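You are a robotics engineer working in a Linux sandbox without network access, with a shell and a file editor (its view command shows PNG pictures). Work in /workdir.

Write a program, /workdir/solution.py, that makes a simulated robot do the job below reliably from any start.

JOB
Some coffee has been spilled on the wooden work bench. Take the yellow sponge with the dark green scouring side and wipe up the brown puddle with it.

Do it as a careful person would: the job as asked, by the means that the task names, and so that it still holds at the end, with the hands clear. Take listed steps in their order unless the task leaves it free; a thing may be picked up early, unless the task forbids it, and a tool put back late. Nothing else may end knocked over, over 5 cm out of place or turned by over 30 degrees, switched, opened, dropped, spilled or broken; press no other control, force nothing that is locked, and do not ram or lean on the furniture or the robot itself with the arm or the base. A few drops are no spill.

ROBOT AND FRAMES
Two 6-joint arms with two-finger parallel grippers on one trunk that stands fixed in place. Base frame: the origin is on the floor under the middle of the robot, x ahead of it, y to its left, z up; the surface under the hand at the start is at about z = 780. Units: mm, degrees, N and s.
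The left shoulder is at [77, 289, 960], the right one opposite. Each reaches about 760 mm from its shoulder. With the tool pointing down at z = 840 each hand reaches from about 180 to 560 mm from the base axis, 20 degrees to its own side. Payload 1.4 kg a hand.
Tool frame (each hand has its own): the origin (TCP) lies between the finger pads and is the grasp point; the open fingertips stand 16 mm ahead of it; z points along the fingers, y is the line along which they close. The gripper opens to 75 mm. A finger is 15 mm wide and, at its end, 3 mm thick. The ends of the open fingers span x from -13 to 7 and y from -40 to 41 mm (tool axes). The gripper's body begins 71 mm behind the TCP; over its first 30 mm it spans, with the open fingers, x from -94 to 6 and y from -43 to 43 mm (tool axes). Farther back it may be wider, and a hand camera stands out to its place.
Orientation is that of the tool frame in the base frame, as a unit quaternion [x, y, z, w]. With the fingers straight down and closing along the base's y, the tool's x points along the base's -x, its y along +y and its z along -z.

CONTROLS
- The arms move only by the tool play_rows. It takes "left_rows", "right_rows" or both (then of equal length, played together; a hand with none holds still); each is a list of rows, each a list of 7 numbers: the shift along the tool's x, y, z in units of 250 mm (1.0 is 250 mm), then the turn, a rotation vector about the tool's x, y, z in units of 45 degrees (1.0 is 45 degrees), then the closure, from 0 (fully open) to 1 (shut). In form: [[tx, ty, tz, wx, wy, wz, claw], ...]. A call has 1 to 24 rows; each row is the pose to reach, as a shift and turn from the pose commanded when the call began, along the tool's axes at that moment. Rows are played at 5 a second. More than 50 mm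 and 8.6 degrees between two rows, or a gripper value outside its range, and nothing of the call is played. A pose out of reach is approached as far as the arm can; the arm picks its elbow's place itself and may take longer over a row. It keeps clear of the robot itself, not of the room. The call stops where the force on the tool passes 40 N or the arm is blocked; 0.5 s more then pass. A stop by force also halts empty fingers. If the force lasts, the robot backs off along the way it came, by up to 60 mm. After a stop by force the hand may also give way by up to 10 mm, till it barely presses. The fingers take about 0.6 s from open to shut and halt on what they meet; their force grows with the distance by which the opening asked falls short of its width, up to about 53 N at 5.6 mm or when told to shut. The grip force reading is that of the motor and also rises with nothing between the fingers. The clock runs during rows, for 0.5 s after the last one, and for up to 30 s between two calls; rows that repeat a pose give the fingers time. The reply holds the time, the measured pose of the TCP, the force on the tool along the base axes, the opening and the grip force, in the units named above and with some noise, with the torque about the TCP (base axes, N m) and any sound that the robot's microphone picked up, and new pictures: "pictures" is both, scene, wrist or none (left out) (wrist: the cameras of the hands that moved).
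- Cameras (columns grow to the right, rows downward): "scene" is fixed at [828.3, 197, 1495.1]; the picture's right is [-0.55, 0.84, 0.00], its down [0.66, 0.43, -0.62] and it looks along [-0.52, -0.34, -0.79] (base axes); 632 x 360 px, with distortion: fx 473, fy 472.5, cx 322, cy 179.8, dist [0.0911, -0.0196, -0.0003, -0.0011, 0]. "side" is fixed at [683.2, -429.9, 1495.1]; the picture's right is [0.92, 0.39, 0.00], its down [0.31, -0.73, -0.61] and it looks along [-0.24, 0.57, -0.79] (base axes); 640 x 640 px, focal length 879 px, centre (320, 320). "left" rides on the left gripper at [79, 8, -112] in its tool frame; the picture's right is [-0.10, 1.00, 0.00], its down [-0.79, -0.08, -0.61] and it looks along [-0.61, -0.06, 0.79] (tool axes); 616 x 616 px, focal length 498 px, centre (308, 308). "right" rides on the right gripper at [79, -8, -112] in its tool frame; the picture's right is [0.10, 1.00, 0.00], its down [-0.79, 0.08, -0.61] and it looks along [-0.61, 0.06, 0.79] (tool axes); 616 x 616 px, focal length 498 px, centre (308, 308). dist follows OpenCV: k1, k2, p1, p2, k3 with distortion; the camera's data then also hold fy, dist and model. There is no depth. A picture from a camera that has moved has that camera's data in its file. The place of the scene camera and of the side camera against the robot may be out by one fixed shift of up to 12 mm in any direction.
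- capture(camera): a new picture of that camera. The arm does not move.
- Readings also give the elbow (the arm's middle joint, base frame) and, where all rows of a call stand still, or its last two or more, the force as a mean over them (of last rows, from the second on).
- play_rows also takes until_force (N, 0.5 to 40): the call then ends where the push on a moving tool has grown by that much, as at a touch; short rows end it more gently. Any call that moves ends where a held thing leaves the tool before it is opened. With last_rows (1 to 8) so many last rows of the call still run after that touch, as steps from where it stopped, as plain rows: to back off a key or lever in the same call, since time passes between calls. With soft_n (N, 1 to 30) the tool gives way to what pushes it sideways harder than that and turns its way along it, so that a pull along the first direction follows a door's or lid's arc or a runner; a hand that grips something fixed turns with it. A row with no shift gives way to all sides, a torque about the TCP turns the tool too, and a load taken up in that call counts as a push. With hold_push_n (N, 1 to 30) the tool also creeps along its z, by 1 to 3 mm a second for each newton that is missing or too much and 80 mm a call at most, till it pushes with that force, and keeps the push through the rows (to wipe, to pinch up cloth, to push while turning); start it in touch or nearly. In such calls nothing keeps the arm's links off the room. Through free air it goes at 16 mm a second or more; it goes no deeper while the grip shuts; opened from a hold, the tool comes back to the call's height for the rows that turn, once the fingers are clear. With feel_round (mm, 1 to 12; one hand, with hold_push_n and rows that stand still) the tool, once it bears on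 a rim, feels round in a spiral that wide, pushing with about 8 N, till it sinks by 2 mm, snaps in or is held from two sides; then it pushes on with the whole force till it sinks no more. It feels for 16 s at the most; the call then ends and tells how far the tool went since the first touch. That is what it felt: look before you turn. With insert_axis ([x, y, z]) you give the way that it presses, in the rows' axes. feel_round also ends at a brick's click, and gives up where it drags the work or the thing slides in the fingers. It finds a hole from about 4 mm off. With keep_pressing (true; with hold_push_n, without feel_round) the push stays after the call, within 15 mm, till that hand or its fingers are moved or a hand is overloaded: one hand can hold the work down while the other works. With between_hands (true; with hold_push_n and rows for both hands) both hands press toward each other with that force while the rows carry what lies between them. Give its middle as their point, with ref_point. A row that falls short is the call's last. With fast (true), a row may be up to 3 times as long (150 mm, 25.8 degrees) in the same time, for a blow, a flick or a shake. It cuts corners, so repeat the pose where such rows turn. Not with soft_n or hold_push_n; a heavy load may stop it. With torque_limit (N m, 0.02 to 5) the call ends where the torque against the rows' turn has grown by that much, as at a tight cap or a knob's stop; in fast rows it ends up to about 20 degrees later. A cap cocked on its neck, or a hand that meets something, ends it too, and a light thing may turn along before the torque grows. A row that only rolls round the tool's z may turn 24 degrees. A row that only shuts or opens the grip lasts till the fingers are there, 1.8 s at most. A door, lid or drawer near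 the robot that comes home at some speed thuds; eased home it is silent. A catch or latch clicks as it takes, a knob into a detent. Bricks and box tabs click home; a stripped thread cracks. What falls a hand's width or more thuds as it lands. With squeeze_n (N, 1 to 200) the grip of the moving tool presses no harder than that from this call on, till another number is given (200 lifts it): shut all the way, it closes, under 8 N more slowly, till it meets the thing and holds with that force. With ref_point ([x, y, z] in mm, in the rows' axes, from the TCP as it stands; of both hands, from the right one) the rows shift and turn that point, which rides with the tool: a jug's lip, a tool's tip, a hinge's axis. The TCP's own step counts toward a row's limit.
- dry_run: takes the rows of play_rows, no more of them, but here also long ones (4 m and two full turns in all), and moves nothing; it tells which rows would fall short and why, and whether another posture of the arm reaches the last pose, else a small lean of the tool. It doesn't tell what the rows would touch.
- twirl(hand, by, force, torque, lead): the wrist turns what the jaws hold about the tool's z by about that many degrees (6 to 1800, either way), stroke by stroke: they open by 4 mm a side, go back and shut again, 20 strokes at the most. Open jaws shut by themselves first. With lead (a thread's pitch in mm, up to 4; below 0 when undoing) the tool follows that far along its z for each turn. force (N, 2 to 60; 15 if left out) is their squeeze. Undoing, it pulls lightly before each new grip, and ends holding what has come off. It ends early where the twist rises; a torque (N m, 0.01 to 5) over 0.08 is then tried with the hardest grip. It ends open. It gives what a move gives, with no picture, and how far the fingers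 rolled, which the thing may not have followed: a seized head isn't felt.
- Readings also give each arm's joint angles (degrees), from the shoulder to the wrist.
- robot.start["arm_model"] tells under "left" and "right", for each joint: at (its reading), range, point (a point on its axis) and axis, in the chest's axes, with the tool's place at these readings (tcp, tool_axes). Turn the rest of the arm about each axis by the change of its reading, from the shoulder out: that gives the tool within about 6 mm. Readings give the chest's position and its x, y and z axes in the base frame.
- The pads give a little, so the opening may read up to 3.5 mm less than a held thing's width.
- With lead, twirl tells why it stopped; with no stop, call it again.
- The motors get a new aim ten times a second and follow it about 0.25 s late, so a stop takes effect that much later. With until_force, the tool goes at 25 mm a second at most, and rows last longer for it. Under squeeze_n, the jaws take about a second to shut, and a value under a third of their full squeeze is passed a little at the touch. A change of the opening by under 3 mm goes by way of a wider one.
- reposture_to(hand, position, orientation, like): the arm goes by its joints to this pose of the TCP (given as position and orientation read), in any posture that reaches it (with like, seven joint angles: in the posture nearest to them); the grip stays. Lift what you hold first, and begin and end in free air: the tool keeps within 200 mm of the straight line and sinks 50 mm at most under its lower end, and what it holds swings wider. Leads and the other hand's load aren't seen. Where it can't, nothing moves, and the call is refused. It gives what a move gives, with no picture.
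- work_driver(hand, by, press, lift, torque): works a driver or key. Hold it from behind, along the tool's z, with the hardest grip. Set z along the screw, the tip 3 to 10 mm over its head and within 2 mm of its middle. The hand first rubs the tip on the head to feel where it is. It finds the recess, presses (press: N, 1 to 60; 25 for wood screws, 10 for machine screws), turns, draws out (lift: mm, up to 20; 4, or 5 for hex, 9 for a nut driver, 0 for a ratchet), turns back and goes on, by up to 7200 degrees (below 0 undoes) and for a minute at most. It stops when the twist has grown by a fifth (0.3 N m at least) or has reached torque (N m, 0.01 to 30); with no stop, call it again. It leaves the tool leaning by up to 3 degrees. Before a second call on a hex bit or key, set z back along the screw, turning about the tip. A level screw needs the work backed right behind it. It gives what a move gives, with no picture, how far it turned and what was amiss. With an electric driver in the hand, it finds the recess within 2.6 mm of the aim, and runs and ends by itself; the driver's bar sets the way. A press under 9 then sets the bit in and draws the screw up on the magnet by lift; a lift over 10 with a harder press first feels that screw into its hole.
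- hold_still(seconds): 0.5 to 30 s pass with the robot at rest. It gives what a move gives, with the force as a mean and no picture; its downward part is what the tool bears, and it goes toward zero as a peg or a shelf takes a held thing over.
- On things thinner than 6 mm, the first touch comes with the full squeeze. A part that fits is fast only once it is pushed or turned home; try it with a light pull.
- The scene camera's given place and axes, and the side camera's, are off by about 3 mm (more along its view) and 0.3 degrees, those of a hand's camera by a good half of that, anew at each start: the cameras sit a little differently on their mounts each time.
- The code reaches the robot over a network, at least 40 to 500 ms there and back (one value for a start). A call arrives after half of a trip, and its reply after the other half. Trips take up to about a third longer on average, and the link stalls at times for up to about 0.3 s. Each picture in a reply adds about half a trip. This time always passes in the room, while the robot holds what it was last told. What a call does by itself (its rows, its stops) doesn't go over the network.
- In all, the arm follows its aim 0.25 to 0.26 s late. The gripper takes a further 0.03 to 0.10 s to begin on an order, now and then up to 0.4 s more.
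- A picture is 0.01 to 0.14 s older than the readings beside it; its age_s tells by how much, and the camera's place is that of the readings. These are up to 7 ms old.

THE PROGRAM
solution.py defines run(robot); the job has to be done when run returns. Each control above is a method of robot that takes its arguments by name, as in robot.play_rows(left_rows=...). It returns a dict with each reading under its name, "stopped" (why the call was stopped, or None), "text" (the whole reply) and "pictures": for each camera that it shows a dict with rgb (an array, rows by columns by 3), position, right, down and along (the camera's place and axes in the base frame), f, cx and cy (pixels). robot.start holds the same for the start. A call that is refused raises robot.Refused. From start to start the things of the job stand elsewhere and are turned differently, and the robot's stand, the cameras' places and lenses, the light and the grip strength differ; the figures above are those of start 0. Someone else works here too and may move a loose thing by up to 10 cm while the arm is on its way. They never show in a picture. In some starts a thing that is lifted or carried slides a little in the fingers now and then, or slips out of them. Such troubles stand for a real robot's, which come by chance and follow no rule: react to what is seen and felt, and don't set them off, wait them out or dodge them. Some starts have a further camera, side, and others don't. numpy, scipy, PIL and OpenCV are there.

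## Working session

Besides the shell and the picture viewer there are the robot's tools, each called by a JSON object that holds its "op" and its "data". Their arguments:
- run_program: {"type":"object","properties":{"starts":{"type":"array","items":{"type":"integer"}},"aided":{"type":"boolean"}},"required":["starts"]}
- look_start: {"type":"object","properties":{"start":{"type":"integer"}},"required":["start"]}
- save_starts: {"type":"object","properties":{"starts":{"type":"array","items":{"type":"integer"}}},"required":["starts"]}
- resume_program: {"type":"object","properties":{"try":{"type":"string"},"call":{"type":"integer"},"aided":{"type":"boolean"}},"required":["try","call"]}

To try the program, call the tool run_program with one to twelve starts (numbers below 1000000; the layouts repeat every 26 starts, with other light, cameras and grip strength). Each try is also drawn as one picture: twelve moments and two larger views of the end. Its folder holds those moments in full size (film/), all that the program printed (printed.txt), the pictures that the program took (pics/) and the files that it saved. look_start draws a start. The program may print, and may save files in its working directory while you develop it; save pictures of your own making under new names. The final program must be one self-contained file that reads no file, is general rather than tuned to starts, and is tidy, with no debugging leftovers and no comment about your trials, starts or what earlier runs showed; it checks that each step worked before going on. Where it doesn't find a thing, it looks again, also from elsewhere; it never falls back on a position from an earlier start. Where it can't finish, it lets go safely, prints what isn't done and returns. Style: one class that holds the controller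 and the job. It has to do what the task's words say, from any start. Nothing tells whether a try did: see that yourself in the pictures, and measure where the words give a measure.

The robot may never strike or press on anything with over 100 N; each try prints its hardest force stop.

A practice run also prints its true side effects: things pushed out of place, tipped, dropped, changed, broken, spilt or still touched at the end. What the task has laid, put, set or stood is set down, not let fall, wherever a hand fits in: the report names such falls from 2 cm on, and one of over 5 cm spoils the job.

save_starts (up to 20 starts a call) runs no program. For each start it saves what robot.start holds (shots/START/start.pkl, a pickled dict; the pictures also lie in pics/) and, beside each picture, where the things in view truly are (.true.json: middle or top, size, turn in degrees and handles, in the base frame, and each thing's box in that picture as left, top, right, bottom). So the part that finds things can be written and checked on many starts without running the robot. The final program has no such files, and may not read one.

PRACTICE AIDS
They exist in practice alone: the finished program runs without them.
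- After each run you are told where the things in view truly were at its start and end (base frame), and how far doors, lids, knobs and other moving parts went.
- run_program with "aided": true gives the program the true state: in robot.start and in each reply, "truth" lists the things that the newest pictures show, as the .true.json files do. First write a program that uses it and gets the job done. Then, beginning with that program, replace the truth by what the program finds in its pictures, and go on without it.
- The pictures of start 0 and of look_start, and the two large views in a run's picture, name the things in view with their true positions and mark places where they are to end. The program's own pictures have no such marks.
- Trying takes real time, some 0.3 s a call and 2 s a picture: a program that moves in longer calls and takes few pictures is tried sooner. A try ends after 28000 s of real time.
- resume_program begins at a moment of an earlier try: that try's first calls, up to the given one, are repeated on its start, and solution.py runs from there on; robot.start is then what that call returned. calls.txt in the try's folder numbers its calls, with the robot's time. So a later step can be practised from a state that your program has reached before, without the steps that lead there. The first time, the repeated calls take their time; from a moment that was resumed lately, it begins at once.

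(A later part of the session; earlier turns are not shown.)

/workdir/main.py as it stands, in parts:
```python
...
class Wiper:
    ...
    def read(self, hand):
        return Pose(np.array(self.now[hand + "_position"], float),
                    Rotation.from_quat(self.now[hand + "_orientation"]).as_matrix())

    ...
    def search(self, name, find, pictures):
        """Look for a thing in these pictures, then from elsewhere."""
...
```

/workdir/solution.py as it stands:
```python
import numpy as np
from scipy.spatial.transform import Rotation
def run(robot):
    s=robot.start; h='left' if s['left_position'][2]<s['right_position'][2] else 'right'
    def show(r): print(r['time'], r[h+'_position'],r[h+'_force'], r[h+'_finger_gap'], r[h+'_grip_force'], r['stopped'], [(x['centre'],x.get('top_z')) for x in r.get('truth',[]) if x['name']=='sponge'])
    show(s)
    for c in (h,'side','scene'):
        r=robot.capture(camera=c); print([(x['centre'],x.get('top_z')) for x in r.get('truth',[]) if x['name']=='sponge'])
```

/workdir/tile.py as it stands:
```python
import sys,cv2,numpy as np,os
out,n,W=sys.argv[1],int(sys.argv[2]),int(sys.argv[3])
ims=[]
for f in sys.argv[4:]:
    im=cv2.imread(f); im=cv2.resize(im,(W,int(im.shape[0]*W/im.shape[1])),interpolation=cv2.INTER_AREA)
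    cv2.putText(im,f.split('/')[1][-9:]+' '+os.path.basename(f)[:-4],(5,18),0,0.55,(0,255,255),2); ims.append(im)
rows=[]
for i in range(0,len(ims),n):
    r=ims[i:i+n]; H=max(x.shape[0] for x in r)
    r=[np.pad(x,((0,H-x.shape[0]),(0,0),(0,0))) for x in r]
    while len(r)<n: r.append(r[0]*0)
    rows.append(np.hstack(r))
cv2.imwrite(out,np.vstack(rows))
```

View /workdir/pics/u7.png

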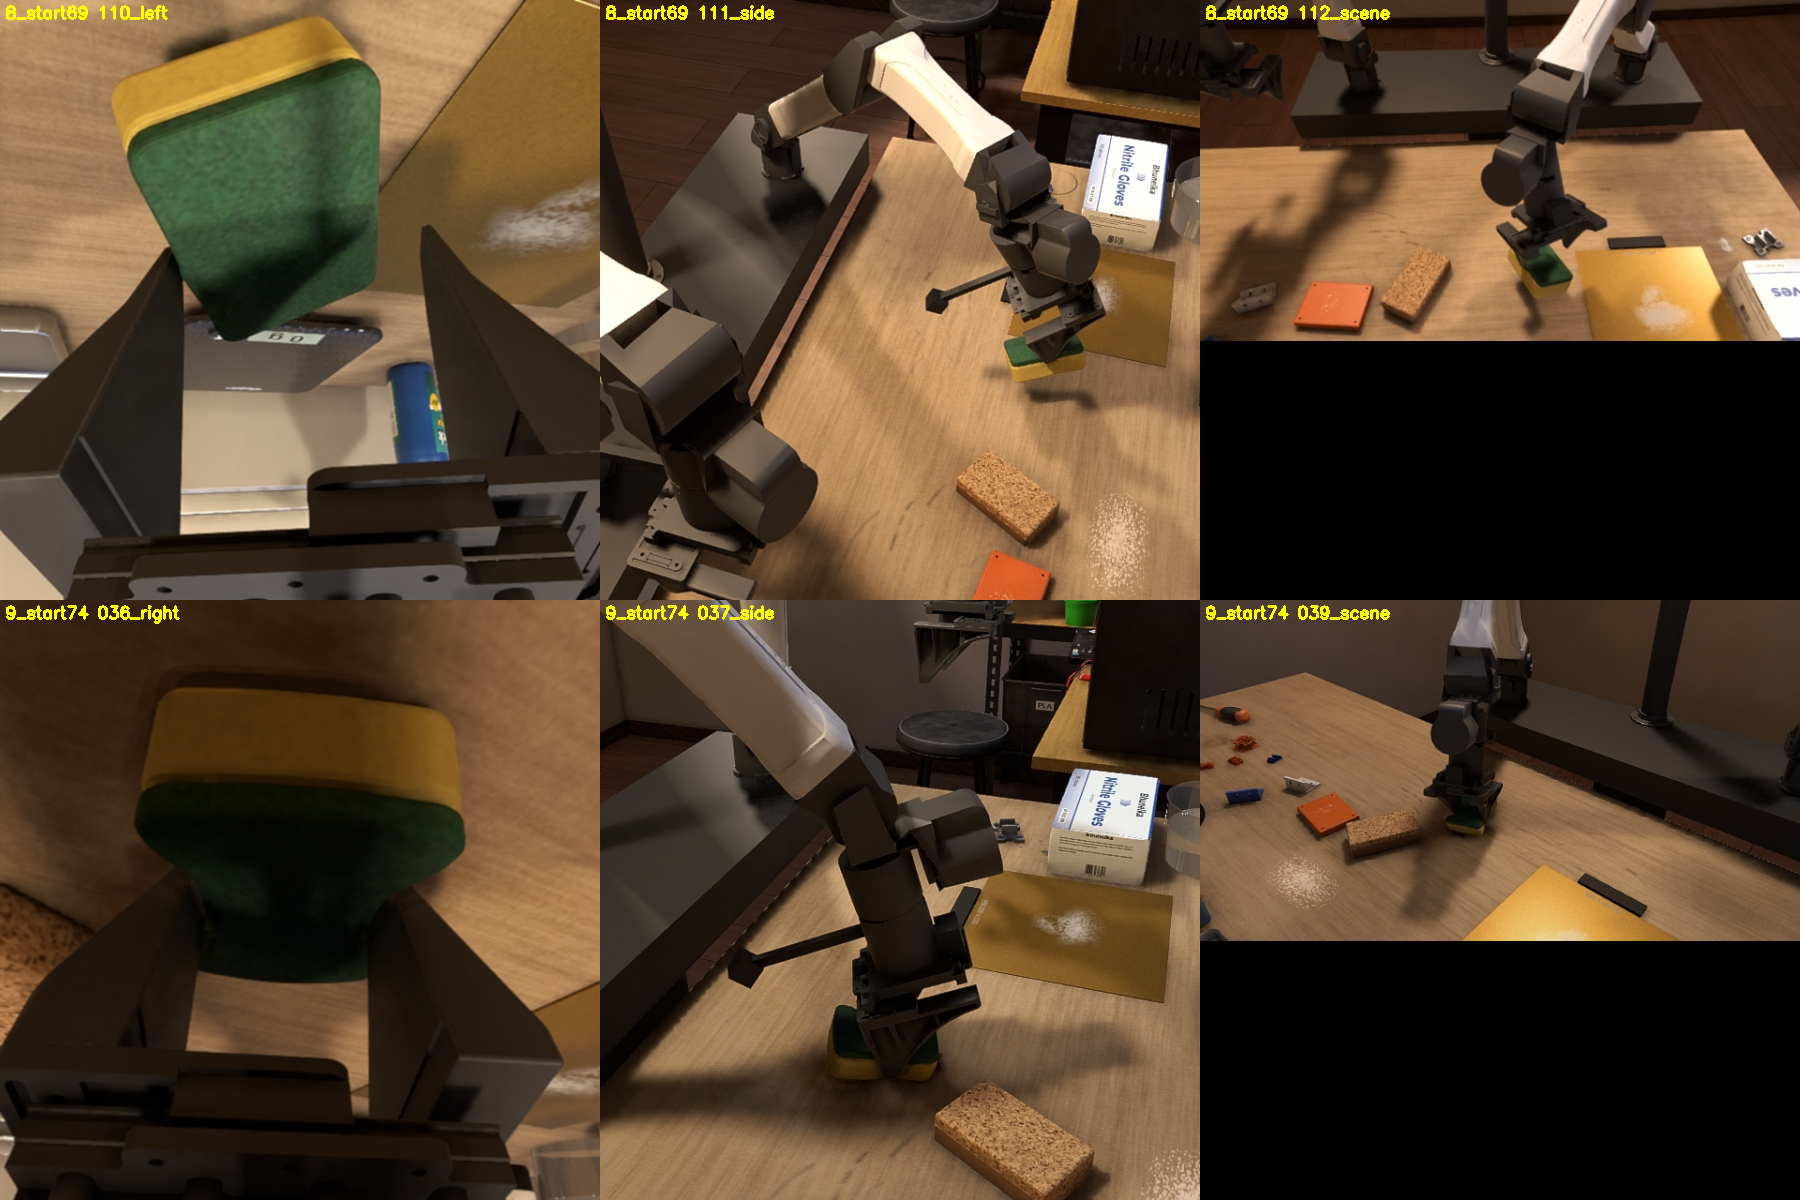

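```bash
cd /workdir && cat > expbase.py <<'EOF'
import numpy as np
from scipy.spatial.transform import Rotation
class E:
    def __init__(s,robot):
        s.robot=robot; s.r=robot.start; s.h='left' if s.r['left_position'][2]<s.r['right_position'][2] else 'right'; s.c=0; s.show('start')
    def show(s,name):
        r,h=s.r,s.h; print(name,r['time'], r[h+'_position'],r[h+'_force'], r[h+'_finger_gap'], r[h+'_grip_force'], (r['stopped'] or '')[:60], *[(x['centre'],x.get('top_z')) for x in r.get('truth',[]) if x['name']=='sponge' and r['pictures']])
    def go(s,d=(0,0,0),n=3,c=None,spin=0,pic='wrist',**kw):
        if c is not None: s.c=c
        R=Rotation.from_quat(s.r[s.h+'_orientation']).as_matrix()
        rows=[[*(R.T@np.array(d)*t/250),*(R.T@np.array([0,0,spin])*t/45),s.c] for t in np.arange(1,n+1)/n]
        s.r=s.robot.play_rows(**{s.h+'_rows':rows},pictures=pic,**kw); s.show(f'{d} {spin}')
EOF
cat expbase.py - > solution.py <<'EOF'
def run(robot):
    e=E(robot)
    e.go(); robot.capture(camera='side'); e.go((0,0,12)); e.go((0,0,12)); e.go((0,0,12)); e.go(n=20); e.go(n=20)
EOF
for r in runs/012* runs/017*; do python - $r <<'EOF'
import sys,re,numpy as np
L=open(sys.argv[1]+'/dbg.txt').read().split('\n'); on=False; V=[]; tw=''
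for l in L:
    if 'twist' in l: tw=l[l.index('twist'):]
    if 'plan_strokes' in l: on=True
    if 'wipe ()' in l: on=False
    m=re.search(r't [\d.]+ \[([^\]]+)\] F \[([^\]]+)\] gap ([\d.]+) ([\d.]+)',l)
    if on and m:
        v=[*map(float,m[1].split()),*map(float,m[2].split(',')),float(m[3]),float(m[4]),'left the' in l]
        if v[2]<812 and v[0]<530: V.append(v)
V=np.array(V); print(sys.argv[1][5:],len(V),'z',np.percentile(V[:,2],[0,50,100]).round(1),'Fz first',V[0,5],np.percentile(V[:,5],[0,25,50,75,90,100]).round(1),'gap',V[:,6].min(),V[:,6].max(),'stops',V[:,8].sum(),tw)
EOF
done
```

```text
012_start53 51 z [799.3 801.8 803.3] Fz first 7.8 [-2.   0.3  1.   3.6  4.9  7.8] gap 50.3 50.3 stops 0.0 twist [ 1.8  0.3 -2.4]
012_start55 51 z [800.  802.1 803.1] Fz first 5.6 [-2.  -0.2  0.9  2.8  4.   5.8] gap 49.7 50.2 stops 0.0 twist [-1.8  0.6 -0.1]
012_start57 49 z [797.1 799.9 802.3] Fz first 3.5 [-1.3  0.5  1.4  3.1  4.1  5.9] gap 48.1 52.4 stops 1.0 twist [-0.1  3.8 -2.3]
012_start58 53 z [797.4 800.4 801.9] Fz first 8.2 [-0.8  1.1  2.5  4.   5.1  8.2] gap 49.7 50.3 stops 0.0 twist [-1.4  1.5 -1. ]
012_start59 56 z [799.5 802.5 803.8] Fz first 7.6 [-0.6  0.5  1.6  3.6  4.8  7.6] gap 49.6 49.7 stops 0.0 twist [-1.   2.5  3. ]
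012_start61 59 z [801.7 803.4 807.2] Fz first 3.7 [-0.7  0.   1.3  3.2  3.8  5.1] gap 47.8 52.8 stops 8.0 twist [ 1.7  1.  -1. ]
012_start62 54 z [800.4 804.4 806.1] Fz first 6.0 [-0.1  1.3  3.4  4.9  5.7  7.2] gap 49.6 50.1 stops 0.0 twist [1.5 2.3 0.3]
012_start63 55 z [798.8 800.6 801.9] Fz first 5.4 [-0.8  1.3  1.9  3.4  4.7  5.4] gap 49.5 50.4 stops 0.0 twist [-0.1 -0.   0.1]
017_start56 57 z [798.6 801.2 802.5] Fz first 7.1 [-0.8  0.4  1.3  3.5  5.1  7.1] gap 49.9 50.1 stops 0.0 twist [-1.9 -0.8  0.7]
017_start64 58 z [801.5 804.3 806.2] Fz first 6.9 [-1.4  1.1  2.   3.5  4.6  6.9] gap 49.8 50.3 stops 0.0 twist [1.5 4.1 0.7]
017_start66 43 z [799.7 800.8 801.9] Fz first 3.3 [-1.6  0.3  1.   2.1  3.2  4. ] gap 49.6 50.0 stops 0.0 twist [ 0.8  0.5 -0.7]
017_start67 53 z [802.7 804.1 805.5] Fz first 4.8 [-1.   0.2  1.3  3.   3.7  4.8] gap 49.2 49.2 stops 0.0 twist [ 0.8  4.6 -0. ]
017_start69 56 z [800.7 802.2 803.1] Fz first 6.7 [-0.2  1.5  2.3  4.2  4.9  6.7] gap 49.4 49.4 stops 0.0 twist [ 0.7 -1.3  0.1]
017_start70 53 z [795.6 798.6 799.8] Fz first 7.2 [-1.3  0.3  2.   4.1  6.   7.6] gap 49.8 50.3 stops 0.0 twist [ 0.3 -5.1 -3.6]
017_start71 51 z [796.3 797.4 804.2] Fz first 5.0 [-2.4  0.1  1.1  2.4  3.9  5.2] gap 47.0 62.9 stops 10.0 twist [-0.5  1.8 -1.1]
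017_start72 57 z [796.4 800.9 807.8] Fz first 4.1 [-0.7  1.2  2.9  4.9  6.3  7.7] gap 47.4 52.6 stops 2.0 twist [-2.4  5.6  2.3]
017_start73 55 z [799.6 801.9 802.9] Fz first 5.9 [-1.3  0.6  1.3  3.4  4.5  5.9] gap 49.4 49.9 stops 0.0 twist [-1.8  0.6  1.6]
017_start74 72 z [797.8 800.4 802.1] Fz first 8.8 [-0.2  1.5  2.7  5.4 16.3 23. ] gap 49.4 50.3 stops 0.0 twist [-2.8 -2.1  0.5]
017_start75 55 z [800.3 801.5 802.4] Fz first 4.7 [-1.7  0.   0.8  2.8  3.7  4.7] gap 49.8 49.8 stops 0.0 twist [ 0.6 -0.2  0.8]
017_start77 51 z [799.  800.5 801.4] Fz first 5.3 [-1.   0.2  1.1  2.4  3.7  5.3] gap 49.3 50.1 stops 0.0 twist [ 0.  -2.1 -1.2]
```

{"op": "resume_program", "data": {"try": "017_start69", "call": 85, "aided": true}}

```text
start 69: the program ran to its end; ended at 135 s after 7 calls; force stops 0; side effects: sponge is still touched; picture: runs/020_start69/film.png
truly, at the start (base frame, mm): sponge middle [524.0, 47.0, 796.0]; build plate middle [574.0, 227.0, 783.0], turned -90.0 degrees; resin gimbal plate middle [470.0, 447.0, 790.0], turned -70.0 degrees; sanding block middle [525.0, -155.0, 795.0], turned -28.0 degrees; box of nitrile gloves middle [600.0, 457.0, 813.0], turned -90.0 degrees; printed cover middle [550.0, -280.0, 787.0], turned -98.0 degrees
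truly, at the end (base frame, mm): sponge middle [525.0, 46.0, 798.0]; build plate middle [574.0, 227.0, 783.0], turned -90.0 degrees; sanding block middle [525.0, -155.0, 795.0], turned -28.0 degrees; bench scale tare button middle [764.0, 62.0, 799.0], slid to -0.0 (shut 0.0, open 2.0); printed cover middle [550.0, -280.0, 787.0], turned -98.0 degrees; printed bracket middle [525.0, -405.0, 793.0], turned -75.0 degrees; bench scale middle [850.0, 117.0, 789.0], turned -90.0 degrees; charger start button middle [769.0, -224.0, 808.0], slid to -0.0 (shut 0.0, open 2.0); steel charging tray middle [870.0, -110.0, 791.0], turned -90.0 degrees; printed bracket middle [610.0, -450.0, 793.0], turned -35.0 degrees; resin gimbal plate middle [470.0, 447.0, 790.0], turned -70.0 degrees; failed print middle [520.0, -650.0, 791.0], turned -80.0 degrees; charger mode dial middle [760.0, -276.0, 808.0], turned to 0.0 degrees (shut 0.0, open 180.0); box of nitrile gloves middle [600.0, 457.0, 813.0], turned -90.0 degrees; battery charger middle [830.0, -250.0, 807.0], turned -90.0 degrees
truly, parts that move: bench scale tare button slides from 0 (shut) to 2 (open) mm: -0 at the start, -0 to -0 on the way, -0 at the end; charger start button slides from 0 (shut) to 2 (open) mm: -0 at the start, -0 to -0 on the way, -0 at the end; charger mode dial turns from 0 (shut) to 180 (open) degrees: 0 at the start, 0 to 0 on the way, 0 at the end
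start 120.5 [523.5, 46.0, 807.4] [0.2, -0.9, 0.5] 74.7 0.1 
(0, 0, 0) 0 121.7 [523.5, 46.0, 807.4] [-0.4, -0.4, 0.7] 74.7 0.0  ([526.0, 46.0, 796.0], 812.0)
(0, 0, 12) 0 123.1 [522.0, 48.5, 808.5] [-6.4, 4.0, -0.9] 74.7 0.1  ([526.0, 46.0, 796.0], 812.0)
(0, 0, 12) 0 124.4 [520.6, 49.1, 814.0] [-1.4, -0.6, -1.8] 74.7 0.0  ([526.0, 46.0, 796.0], 812.0)
(0, 0, 12) 0 125.7 [519.1, 50.3, 822.0] [-0.1, 0.3, -2.5] 74.7 0.0  ([525.0, 46.0, 797.0], 814.0)
(0, 0, 0) 0 130.3 [519.4, 50.2, 822.5] [0.0, 0.8, -2.2] 74.7 0.0  ([525.0, 46.0, 798.0], 816.0)
(0, 0, 0) 0 135.0 [519.7, 50.1, 822.9] [-0.4, -0.3, -1.7] 74.7 0.1  ([525.0, 46.0, 798.0], 816.0)
```

```bash
cd /workdir && python tile.py pics/u8.png 4 480 $(ls runs/020_start69/pics/*.png | sed -n '1p;2p;5p;7p'); grep "fit_free" runs/017_start69/dbg.txt; grep -h -B3 "grasp (.*True" runs/01[27]*/dbg.txt | grep -o "tcp in sponge.*" | tr '\n' ' '
```

```text
[4] fit_free  -> Pose([523.6  46.9 807.3] yaw 23.1 tilt 1.4) tcp in sponge [-61.8  80.5 120.2]
[10] fit_free  -> Pose([518.7  50.8 815.3] yaw 23.3 tilt 0.2) tcp in sponge [-19.5   0.1  52.1]
[12] fit_free  -> Pose([519.6  52.5 811.8] yaw 23.6 tilt 0.1) tcp in sponge [-5.3  0.2 35.9]
[15] fit_free  -> Pose([518.5  51.8 811.4] yaw 23.6 tilt 0.4) tcp in sponge [-1.9 -2.6 -6. ]
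tcp in sponge [ 0.9  0.7 -7.8] tcp in sponge [-3.3 -0.1 -6.9] tcp in sponge [ 0.7  0.6 -8.5] tcp in sponge [-0.9  0.1 -6.4] tcp in sponge [-2.4  2.3 -6.3] tcp in sponge [ 1.1 -0.1 -7.8] tcp in sponge [-3.2 -4.4 -6.2] tcp in sponge [-2.1  3.9 -6.4] tcp in sponge [-0.   2.6 -7. ] tcp in sponge [-0.1 -0.8 -6.5] tcp in sponge [-9.4 -0.8 -7.7] tcp in sponge [ 1.9  0.4 -6.1] tcp in sponge [-1.9 -2.6 -6. ] tcp in sponge [ 2.8  2.2 -5.6] tcp in sponge [-2.2 -0.7 -9.4] tcp in sponge [-3.2  0.  -5.9] tcp in sponge [-1.7  3.6 -5.8] tcp in sponge [ 0.8 -1.7 -5.8] tcp in sponge [-8.2  0.1 -7.1] tcp in sponge [-1.3 -0.5 -6.4] 
```

View /workdir/pics/u8.png

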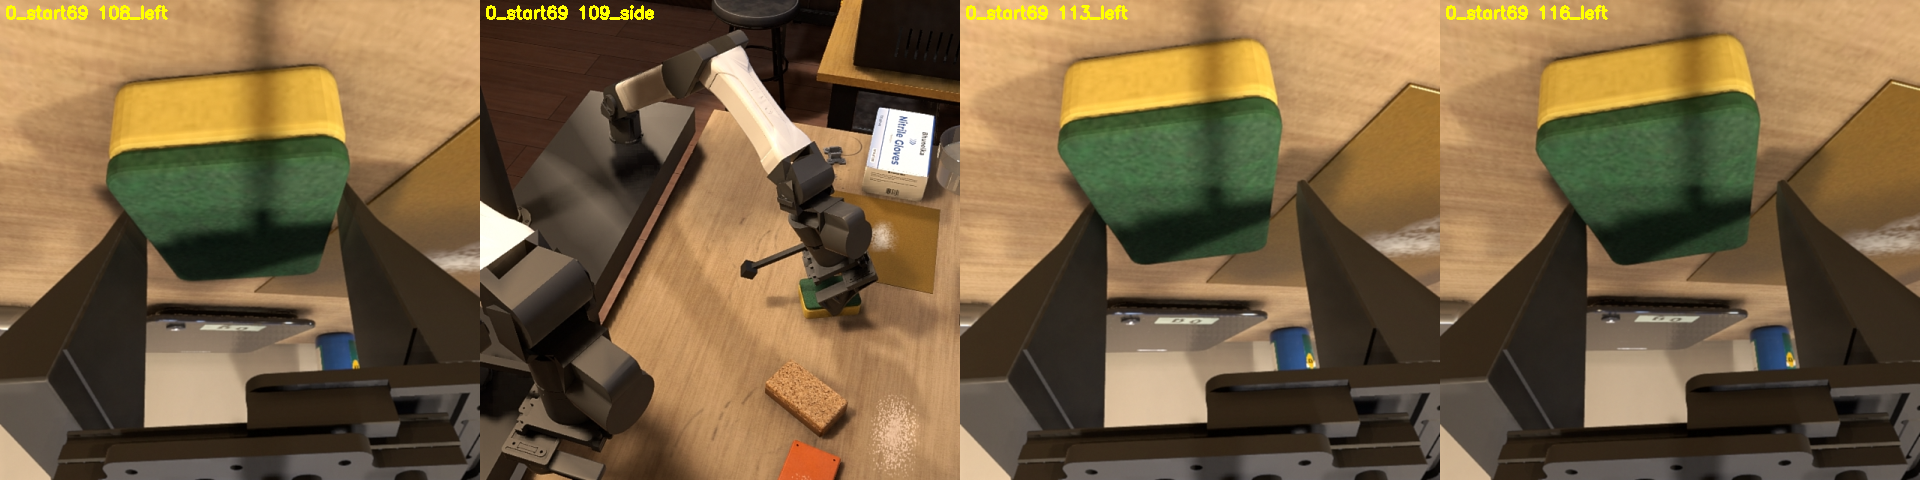

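```bash
cd /workdir && cat expbase.py - > solution.py <<'EOF'
def run(robot):
    e=E(robot)
    e.go((0,0,45),n=5); e.go((0,0,8)); e.go((4,-9,0)); e.go((4,-9,0)); e.go((0,0,-30),n=4); e.go((4,-9,0));  e.go((4,-9,0)); e.go((0,0,30),n=4); e.go((0,0,20),n=4)
EOF
```

```text
(no output)
```

{"op": "resume_program", "data": {"try": "017_start69", "call": 85, "aided": true}}

```text
start 69: the program ran to its end; ended at 133 s after 9 calls; force stops 0; side effects: none; picture: runs/021_start69/film.png
truly, at the start (base frame, mm): sponge middle [524.0, 47.0, 796.0]; build plate middle [574.0, 227.0, 783.0], turned -90.0 degrees; resin gimbal plate middle [470.0, 447.0, 790.0], turned -70.0 degrees; sanding block middle [525.0, -155.0, 795.0], turned -28.0 degrees; box of nitrile gloves middle [600.0, 457.0, 813.0], turned -90.0 degrees; printed cover middle [550.0, -280.0, 787.0], turned -98.0 degrees
truly, at the end (base frame, mm): sponge middle [570.0, -12.0, 796.0]; sanding block middle [525.0, -155.0, 795.0], turned -28.0 degrees; build plate middle [574.0, 227.0, 783.0], turned -90.0 degrees; bench scale tare button middle [764.0, 62.0, 799.0], slid to -0.0 (shut 0.0, open 2.0); printed cover middle [550.0, -280.0, 787.0], turned -98.0 degrees; printed bracket middle [525.0, -405.0, 793.0], turned -75.0 degrees; charger start button middle [769.0, -224.0, 808.0], slid to -0.0 (shut 0.0, open 2.0); bench scale middle [850.0, 117.0, 789.0], turned -90.0 degrees; steel charging tray middle [870.0, -110.0, 791.0], turned -90.0 degrees; charger mode dial middle [760.0, -276.0, 808.0], turned to 0.0 degrees (shut 0.0, open 180.0); battery charger middle [830.0, -250.0, 807.0], turned -90.0 degrees; printed bracket middle [610.0, -450.0, 793.0],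 turned -35.0 degrees; failed print middle [520.0, -650.0, 791.0], turned -80.0 degrees
truly, parts that move: bench scale tare button slides from 0 (shut) to 2 (open) mm: -0 at the start, -0 to -0 on the way, -0 at the end; charger start button slides from 0 (shut) to 2 (open) mm: -0 at the start, -0 to -0 on the way, -0 at the end; charger mode dial turns from 0 (shut) to 180 (open) degrees: 0 at the start, 0 to 0 on the way, 0 at the end
start 120.5 [523.5, 46.0, 807.4] [0.2, -0.9, 0.5] 74.7 0.1 
(0, 0, 45) 0 122.1 [519.6, 49.7, 831.2] [4.3, -3.3, -1.6] 74.7 0.1  ([526.0, 45.0, 802.0], 825.0)
(0, 0, 8) 0 123.4 [520.3, 49.5, 839.6] [-0.3, -0.1, -2.6] 74.7 0.1  ([529.0, 44.0, 808.0], 835.0)
(4, -9, 0) 0 124.6 [528.5, 40.2, 855.8] [-6.3, 3.5, -0.8] 74.7 0.0  ([547.0, 31.0, 819.0], 857.0)
(4, -9, 0) 0 125.9 [531.5, 31.6, 854.3] [-7.7, 6.4, -1.3] 74.7 0.0  ([549.0, 23.0, 818.0], 855.0)
(0, 0, -30) 0 127.4 [533.2, 30.8, 829.1] [0.0, -0.1, 1.1] 74.7 0.0  ([542.0, 27.0, 802.0], 825.0)
(4, -9, 0) 0 128.6 [536.4, 22.9, 824.9] [-7.7, 5.3, -0.8] 74.7 0.1  ([544.0, 20.0, 799.0], 819.0)
(4, -9, 0) 0 129.9 [539.3, 14.4, 824.8] [-7.6, 5.8, -0.7] 74.7 0.0  ([547.0, 11.0, 799.0], 819.0)
(0, 0, 30) 0 131.4 [538.9, 13.6, 855.7] [-8.6, 6.2, 0.2] 74.7 0.0  ([558.0, 3.0, 818.0], 855.0)
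(0, 0, 20) 0 132.8 [538.5, 13.8, 871.9] [-3.6, 2.7, 1.4] 74.7 0.0  ([570.0, -12.0, 796.0], 812.0)
```

```bash
cd /workdir && cat expbase.py - > solution.py <<'EOF'
def run(robot):
    e=E(robot)
    e.go((0,0,45),n=5); e.go((0,0,-48),n=5); e.go((2,-5,0)); e.go((2,-5,0)); e.go((0,0,25),n=4); e.go((0,0,25),n=4); e.go((0,0,10),n=4)
    print('again'); e.go((0,0,-60),n=6); e.go((-25,-11,45),n=5); e.go((-5,-2,10),n=2)
    print('flick'); e.go((0,0,-20),n=3); e.go((-45,-20,0),n=1); e.go((45,20,0),n=1); e.go((0,0,25),n=3)
EOF
```

```text
(no output)
```

{"op": "resume_program", "data": {"try": "017_start69", "call": 85, "aided": true}}

```text
start 69: the program ran to its end; ended at 140 s after 14 calls; force stops 0; side effects: none; picture: runs/022_start69/film.png
truly, at the start (base frame, mm): sponge middle [524.0, 47.0, 796.0]; build plate middle [574.0, 227.0, 783.0], turned -90.0 degrees; resin gimbal plate middle [470.0, 447.0, 790.0], turned -70.0 degrees; sanding block middle [525.0, -155.0, 795.0], turned -28.0 degrees; box of nitrile gloves middle [600.0, 457.0, 813.0], turned -90.0 degrees; printed cover middle [550.0, -280.0, 787.0], turned -98.0 degrees
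truly, at the end (base frame, mm): sponge middle [530.0, 41.0, 796.0]; sanding block middle [525.0, -155.0, 795.0], turned -28.0 degrees; build plate middle [574.0, 227.0, 783.0], turned -90.0 degrees; bench scale tare button middle [764.0, 62.0, 799.0], slid to -0.0 (shut 0.0, open 2.0); printed cover middle [550.0, -280.0, 787.0], turned -98.0 degrees; printed bracket middle [525.0, -405.0, 793.0], turned -75.0 degrees; bench scale middle [850.0, 117.0, 789.0], turned -90.0 degrees; charger start button middle [769.0, -224.0, 808.0], slid to -0.0 (shut 0.0, open 2.0); charger mode dial middle [760.0, -276.0, 808.0], turned to 0.0 degrees (shut 0.0, open 180.0); steel charging tray middle [870.0, -110.0, 791.0], turned -90.0 degrees; printed bracket middle [610.0, -450.0, 793.0], turned -35.0 degrees; failed print middle [520.0, -650.0, 791.0], turned -80.0 degrees; resin gimbal plate middle [470.0, 447.0, 790.0], turned -70.0 degrees; battery charger middle [830.0, -250.0, 807.0], turned -90.0 degrees; box of nitrile gloves middle [600.0, 457.0, 813.0], turned -90.0 degrees
truly, parts that move: bench scale tare button slides from 0 (shut) to 2 (open) mm: -0 at the start, -0 to -0 on the way, -0 at the end; charger start button slides from 0 (shut) to 2 (open) mm: -0 at the start, -0 to -0 on the way, -0 at the end; charger mode dial turns from 0 (shut) to 180 (open) degrees: 0 at the start, 0 to 0 on the way, 0 at the end
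start 120.5 [523.5, 46.0, 807.4] [0.2, -0.9, 0.5] 74.7 0.1 
(0, 0, 45) 0 122.1 [519.6, 49.7, 831.2] [4.3, -3.3, -1.6] 74.7 0.1  ([526.0, 45.0, 802.0], 825.0)
(0, 0, -48) 0 123.8 [526.8, 45.8, 802.9] [-1.8, 1.3, 1.6] 74.7 0.0  ([531.0, 41.0, 796.0], 812.0)
(2, -5, 0) 0 125.0 [527.9, 43.0, 799.7] [-5.6, 4.1, 0.8] 74.7 0.1  ([531.0, 41.0, 796.0], 812.0)
(2, -5, 0) 0 126.3 [530.2, 38.8, 799.8] [-6.0, 5.3, -0.1] 74.7 0.0  ([531.0, 41.0, 796.0], 812.0)
(0, 0, 25) 0 127.8 [527.4, 40.2, 811.9] [-3.5, 3.3, -1.8] 74.7 0.1  ([531.0, 41.0, 796.0], 812.0)
(0, 0, 25) 0 129.2 [525.9, 40.1, 833.6] [-0.6, 2.0, -1.4] 74.7 0.0  ([531.0, 41.0, 796.0], 812.0)
(0, 0, 10) 0 130.7 [526.7, 39.8, 845.3] [6.4, -4.3, -1.6] 74.7 0.0  ([531.0, 41.0, 796.0], 812.0)
again
(0, 0, -60) 0 132.6 [532.2, 38.3, 810.0] [-3.3, 1.9, 3.3] 74.5 0.1  ([531.0, 43.0, 798.0], 817.0)
(-25, -11, 45) 0 134.2 [508.0, 29.8, 835.4] [3.3, -2.2, -0.5] 75.0 0.0  ([530.0, 41.0, 796.0], 812.0)
(-5, -2, 10) 0 135.4 [501.0, 28.1, 842.6] [-1.5, 1.3, -1.7] 75.0 0.1  ([530.0, 41.0, 796.0], 812.0)
flick
(0, 0, -20) 0 136.7 [503.2, 26.0, 835.5] [-2.2, 2.1, 0.6] 75.0 0.0  ([530.0, 41.0, 796.0], 812.0)
(-45, -20, 0) 0 137.6 [455.3, 6.3, 824.5] [8.1, -7.7, -1.4] 75.0 0.0  ([530.0, 41.0, 796.0], 812.0)
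(45, 20, 0) 0 138.4 [501.9, 23.1, 839.3] [-8.3, 6.9, -0.5] 75.0 0.1  ([530.0, 41.0, 796.0], 812.0)
(0, 0, 25) 0 139.7 [500.3, 25.5, 855.2] [-4.3, 3.8, -1.1] 75.0 0.0  ([530.0, 41.0, 796.0], 812.0)
```

```bash
cd /workdir && grep -B7 "grasp (" runs/017_start73/dbg.txt | cut -c1-120; cat expbase.py - > solution.py <<'EOF'
def run(robot):
    e=E(robot)
    e.go(c=1,squeeze_n=6,pic='none'); e.go(pic='none'); e.go(pic='none'); e.go(); e.go((0,0,55),n=6); e.go((-60,0,0),n=4,pic='none'); e.go((60,0,0),n=4,pic='none'); e.go(n=20); e.go((0,0,-55),n=6,pic='none'); e.go(c=0,pic='none');  e.go(pic='none')
    e.go(c=1,squeeze_n=8,pic='none'); e.go(pic='none'); e.go(pic='none'); e.go(); e.go((0,0,55),n=6);e.go((0,0,-55),n=6,pic='none'); e.go(c=0)
EOF
```

```text
[15]     r 6 t 17.4 [558.4 -18.  809.6] F [-0.5, 1.0, 2.2] gap 75.0 0.1 
[16]     r 1 t 18.3 [557.5 -18.6 804.3] F [0.4, 0.6, 1.7] gap 75.0 0.1 
[17]     capture {'camera': 'right'}
[17] fit_free  -> Pose([558.9 -18.3 811.1] yaw 6.8 tilt 0.4) tcp in sponge [-1.5 -0.1 -6.8]
[18]     r 3 t 19.7 [559.1 -17.8 805.3] F [6.0, 4.0, -0.3] gap 52.1 4.0 stopped in row 2 (right hand): the held thing le
[19]     r 3 t 20.6 [558.8 -17.1 805.3] F [3.9, 3.3, -0.2] gap 52.1 3.9 stopped in row 2 (right hand): the held thing le
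[20]     r 3 t 21.5 [558.3 -16.  805. ] F [-2.5, -2.4, -0.1] gap 49.4 8.3 stopped in row 2 (right hand): the held thing 
[20] grasp (Place([560.  -18.6] 6.6), (0, 36, 2)) -> True 
```

{"op": "resume_program", "data": {"try": "012_start57", "call": 12, "aided": true}}

```text
start 57: the program ran to its end; ended at 49 s after 18 calls; force stops 0; side effects: sponge was laid on the spill, not wiped over it; picture: runs/023_start57/film.png
truly, at the start (base frame, mm): sponge middle [618.0, -50.0, 796.0]; sanding block middle [575.0, -205.0, 795.0], turned -28.0 degrees; printed cover middle [600.0, -330.0, 787.0], turned -98.0 degrees; printed bracket middle [575.0, -455.0, 793.0], turned -75.0 degrees; build plate middle [598.0, 150.0, 783.0], turned -90.0 degrees
truly, at the end (base frame, mm): sponge middle [621.0, -45.0, 796.0]; sanding block middle [575.0, -205.0, 795.0], turned -28.0 degrees; bench scale tare button middle [788.0, -15.0, 799.0], slid to -0.0 (shut 0.0, open 2.0); build plate middle [598.0, 150.0, 783.0], turned -90.0 degrees; bench scale middle [874.0, 40.0, 789.0], turned -90.0 degrees; printed cover middle [600.0, -330.0, 787.0], turned -98.0 degrees; steel charging tray middle [920.0, -160.0, 791.0], turned -90.0 degrees; glue stick middle [814.0, 215.0, 828.0], turned -90.0 degrees; charger mode dial middle [810.0, -326.0, 808.0], turned to 0.0 degrees (shut 0.0, open 180.0); battery charger middle [880.0, -300.0, 807.0], turned -90.0 degrees
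truly, parts that move: bench scale tare button slides from 0 (shut) to 2 (open) mm: -0 at the start, -0 to -0 on the way, -0 at the end; charger start button slides from 0 (shut) to 2 (open) mm: -0 at the start, -0 to -0 on the way, -0 at the end; charger mode dial turns from 0 (shut) to 180 (open) degrees: 0 at the start, 0 to 0 on the way, 0 at the end
start 13.8 [612.9, -39.9, 817.8] [-1.0, -1.1, 0.6] 75.1 0.1 
(0, 0, 0) 0 16.4 [613.3, -39.8, 818.0] [0.6, -0.5, 1.2] 55.0 3.4 
(0, 0, 0) 0 17.7 [613.3, -39.8, 817.9] [0.8, 0.0, 1.7] 55.0 3.4 
(0, 0, 0) 0 19.0 [613.3, -39.8, 817.9] [0.4, -0.4, 1.9] 55.0 3.1 
(0, 0, 0) 0 20.4 [613.3, -39.7, 817.9] [0.5, -0.2, 0.9] 55.0 3.9  ([618.0, -49.0, 796.0], 812.0)
(0, 0, 55) 0 22.5 [609.4, -41.7, 853.0] [4.4, 1.3, -3.3] 51.7 4.3  ([614.0, -51.0, 828.0], 846.0)
(-60, 0, 0) 0 24.1 [552.1, -42.8, 857.3] [9.5, 4.4, -1.8] 51.7 4.2 
(60, 0, 0) 0 25.7 [611.3, -39.7, 871.4] [-10.1, -4.1, -1.4] 51.7 4.7 
(0, 0, 0) 0 30.4 [611.6, -39.7, 871.6] [-7.3, -3.0, -0.2] 51.7 4.2  ([616.0, -46.0, 848.0], 865.0)
(0, 0, -55) 0 32.5 [612.7, -38.9, 820.0] [-7.3, -3.3, 1.3] 51.7 4.0 
(0, 0, 0) 0 34.0 [612.4, -39.0, 818.2] [-0.6, 0.8, 1.2] 74.8 0.0 
(0, 0, 0) 0 35.4 [612.3, -39.1, 818.1] [-0.5, -0.3, 1.4] 74.8 0.0 
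(0, 0, 0) 0 38.6 [613.1, -38.7, 819.3] [-5.0, -2.1, 0.9] 47.5 5.3 
(0, 0, 0) 0 39.9 [613.2, -38.8, 819.4] [-4.5, -2.7, 1.4] 47.5 5.5 
(0, 0, 0) 0 41.3 [613.3, -38.8, 819.4] [-4.5, -1.9, 1.5] 47.5 5.5 
(0, 0, 0) 0 42.7 [613.4, -38.8, 819.5] [-4.1, -1.7, 0.9] 47.5 5.3  ([618.0, -46.0, 797.0], 813.0)
(0, 0, 55) 0 44.7 [608.9, -41.4, 852.2] [-0.5, 0.1, -2.8] 47.4 5.4  ([613.0, -49.0, 827.0], 845.0)
(0, 0, -55) 0 46.8 [615.2, -37.8, 821.0] [-2.2, -0.7, 2.5] 47.4 5.1 
(0, 0, 0) 0 48.4 [614.7, -38.3, 818.1] [1.1, 0.2, 1.4] 75.0 0.1  ([621.0, -45.0, 796.0], 812.0)
```

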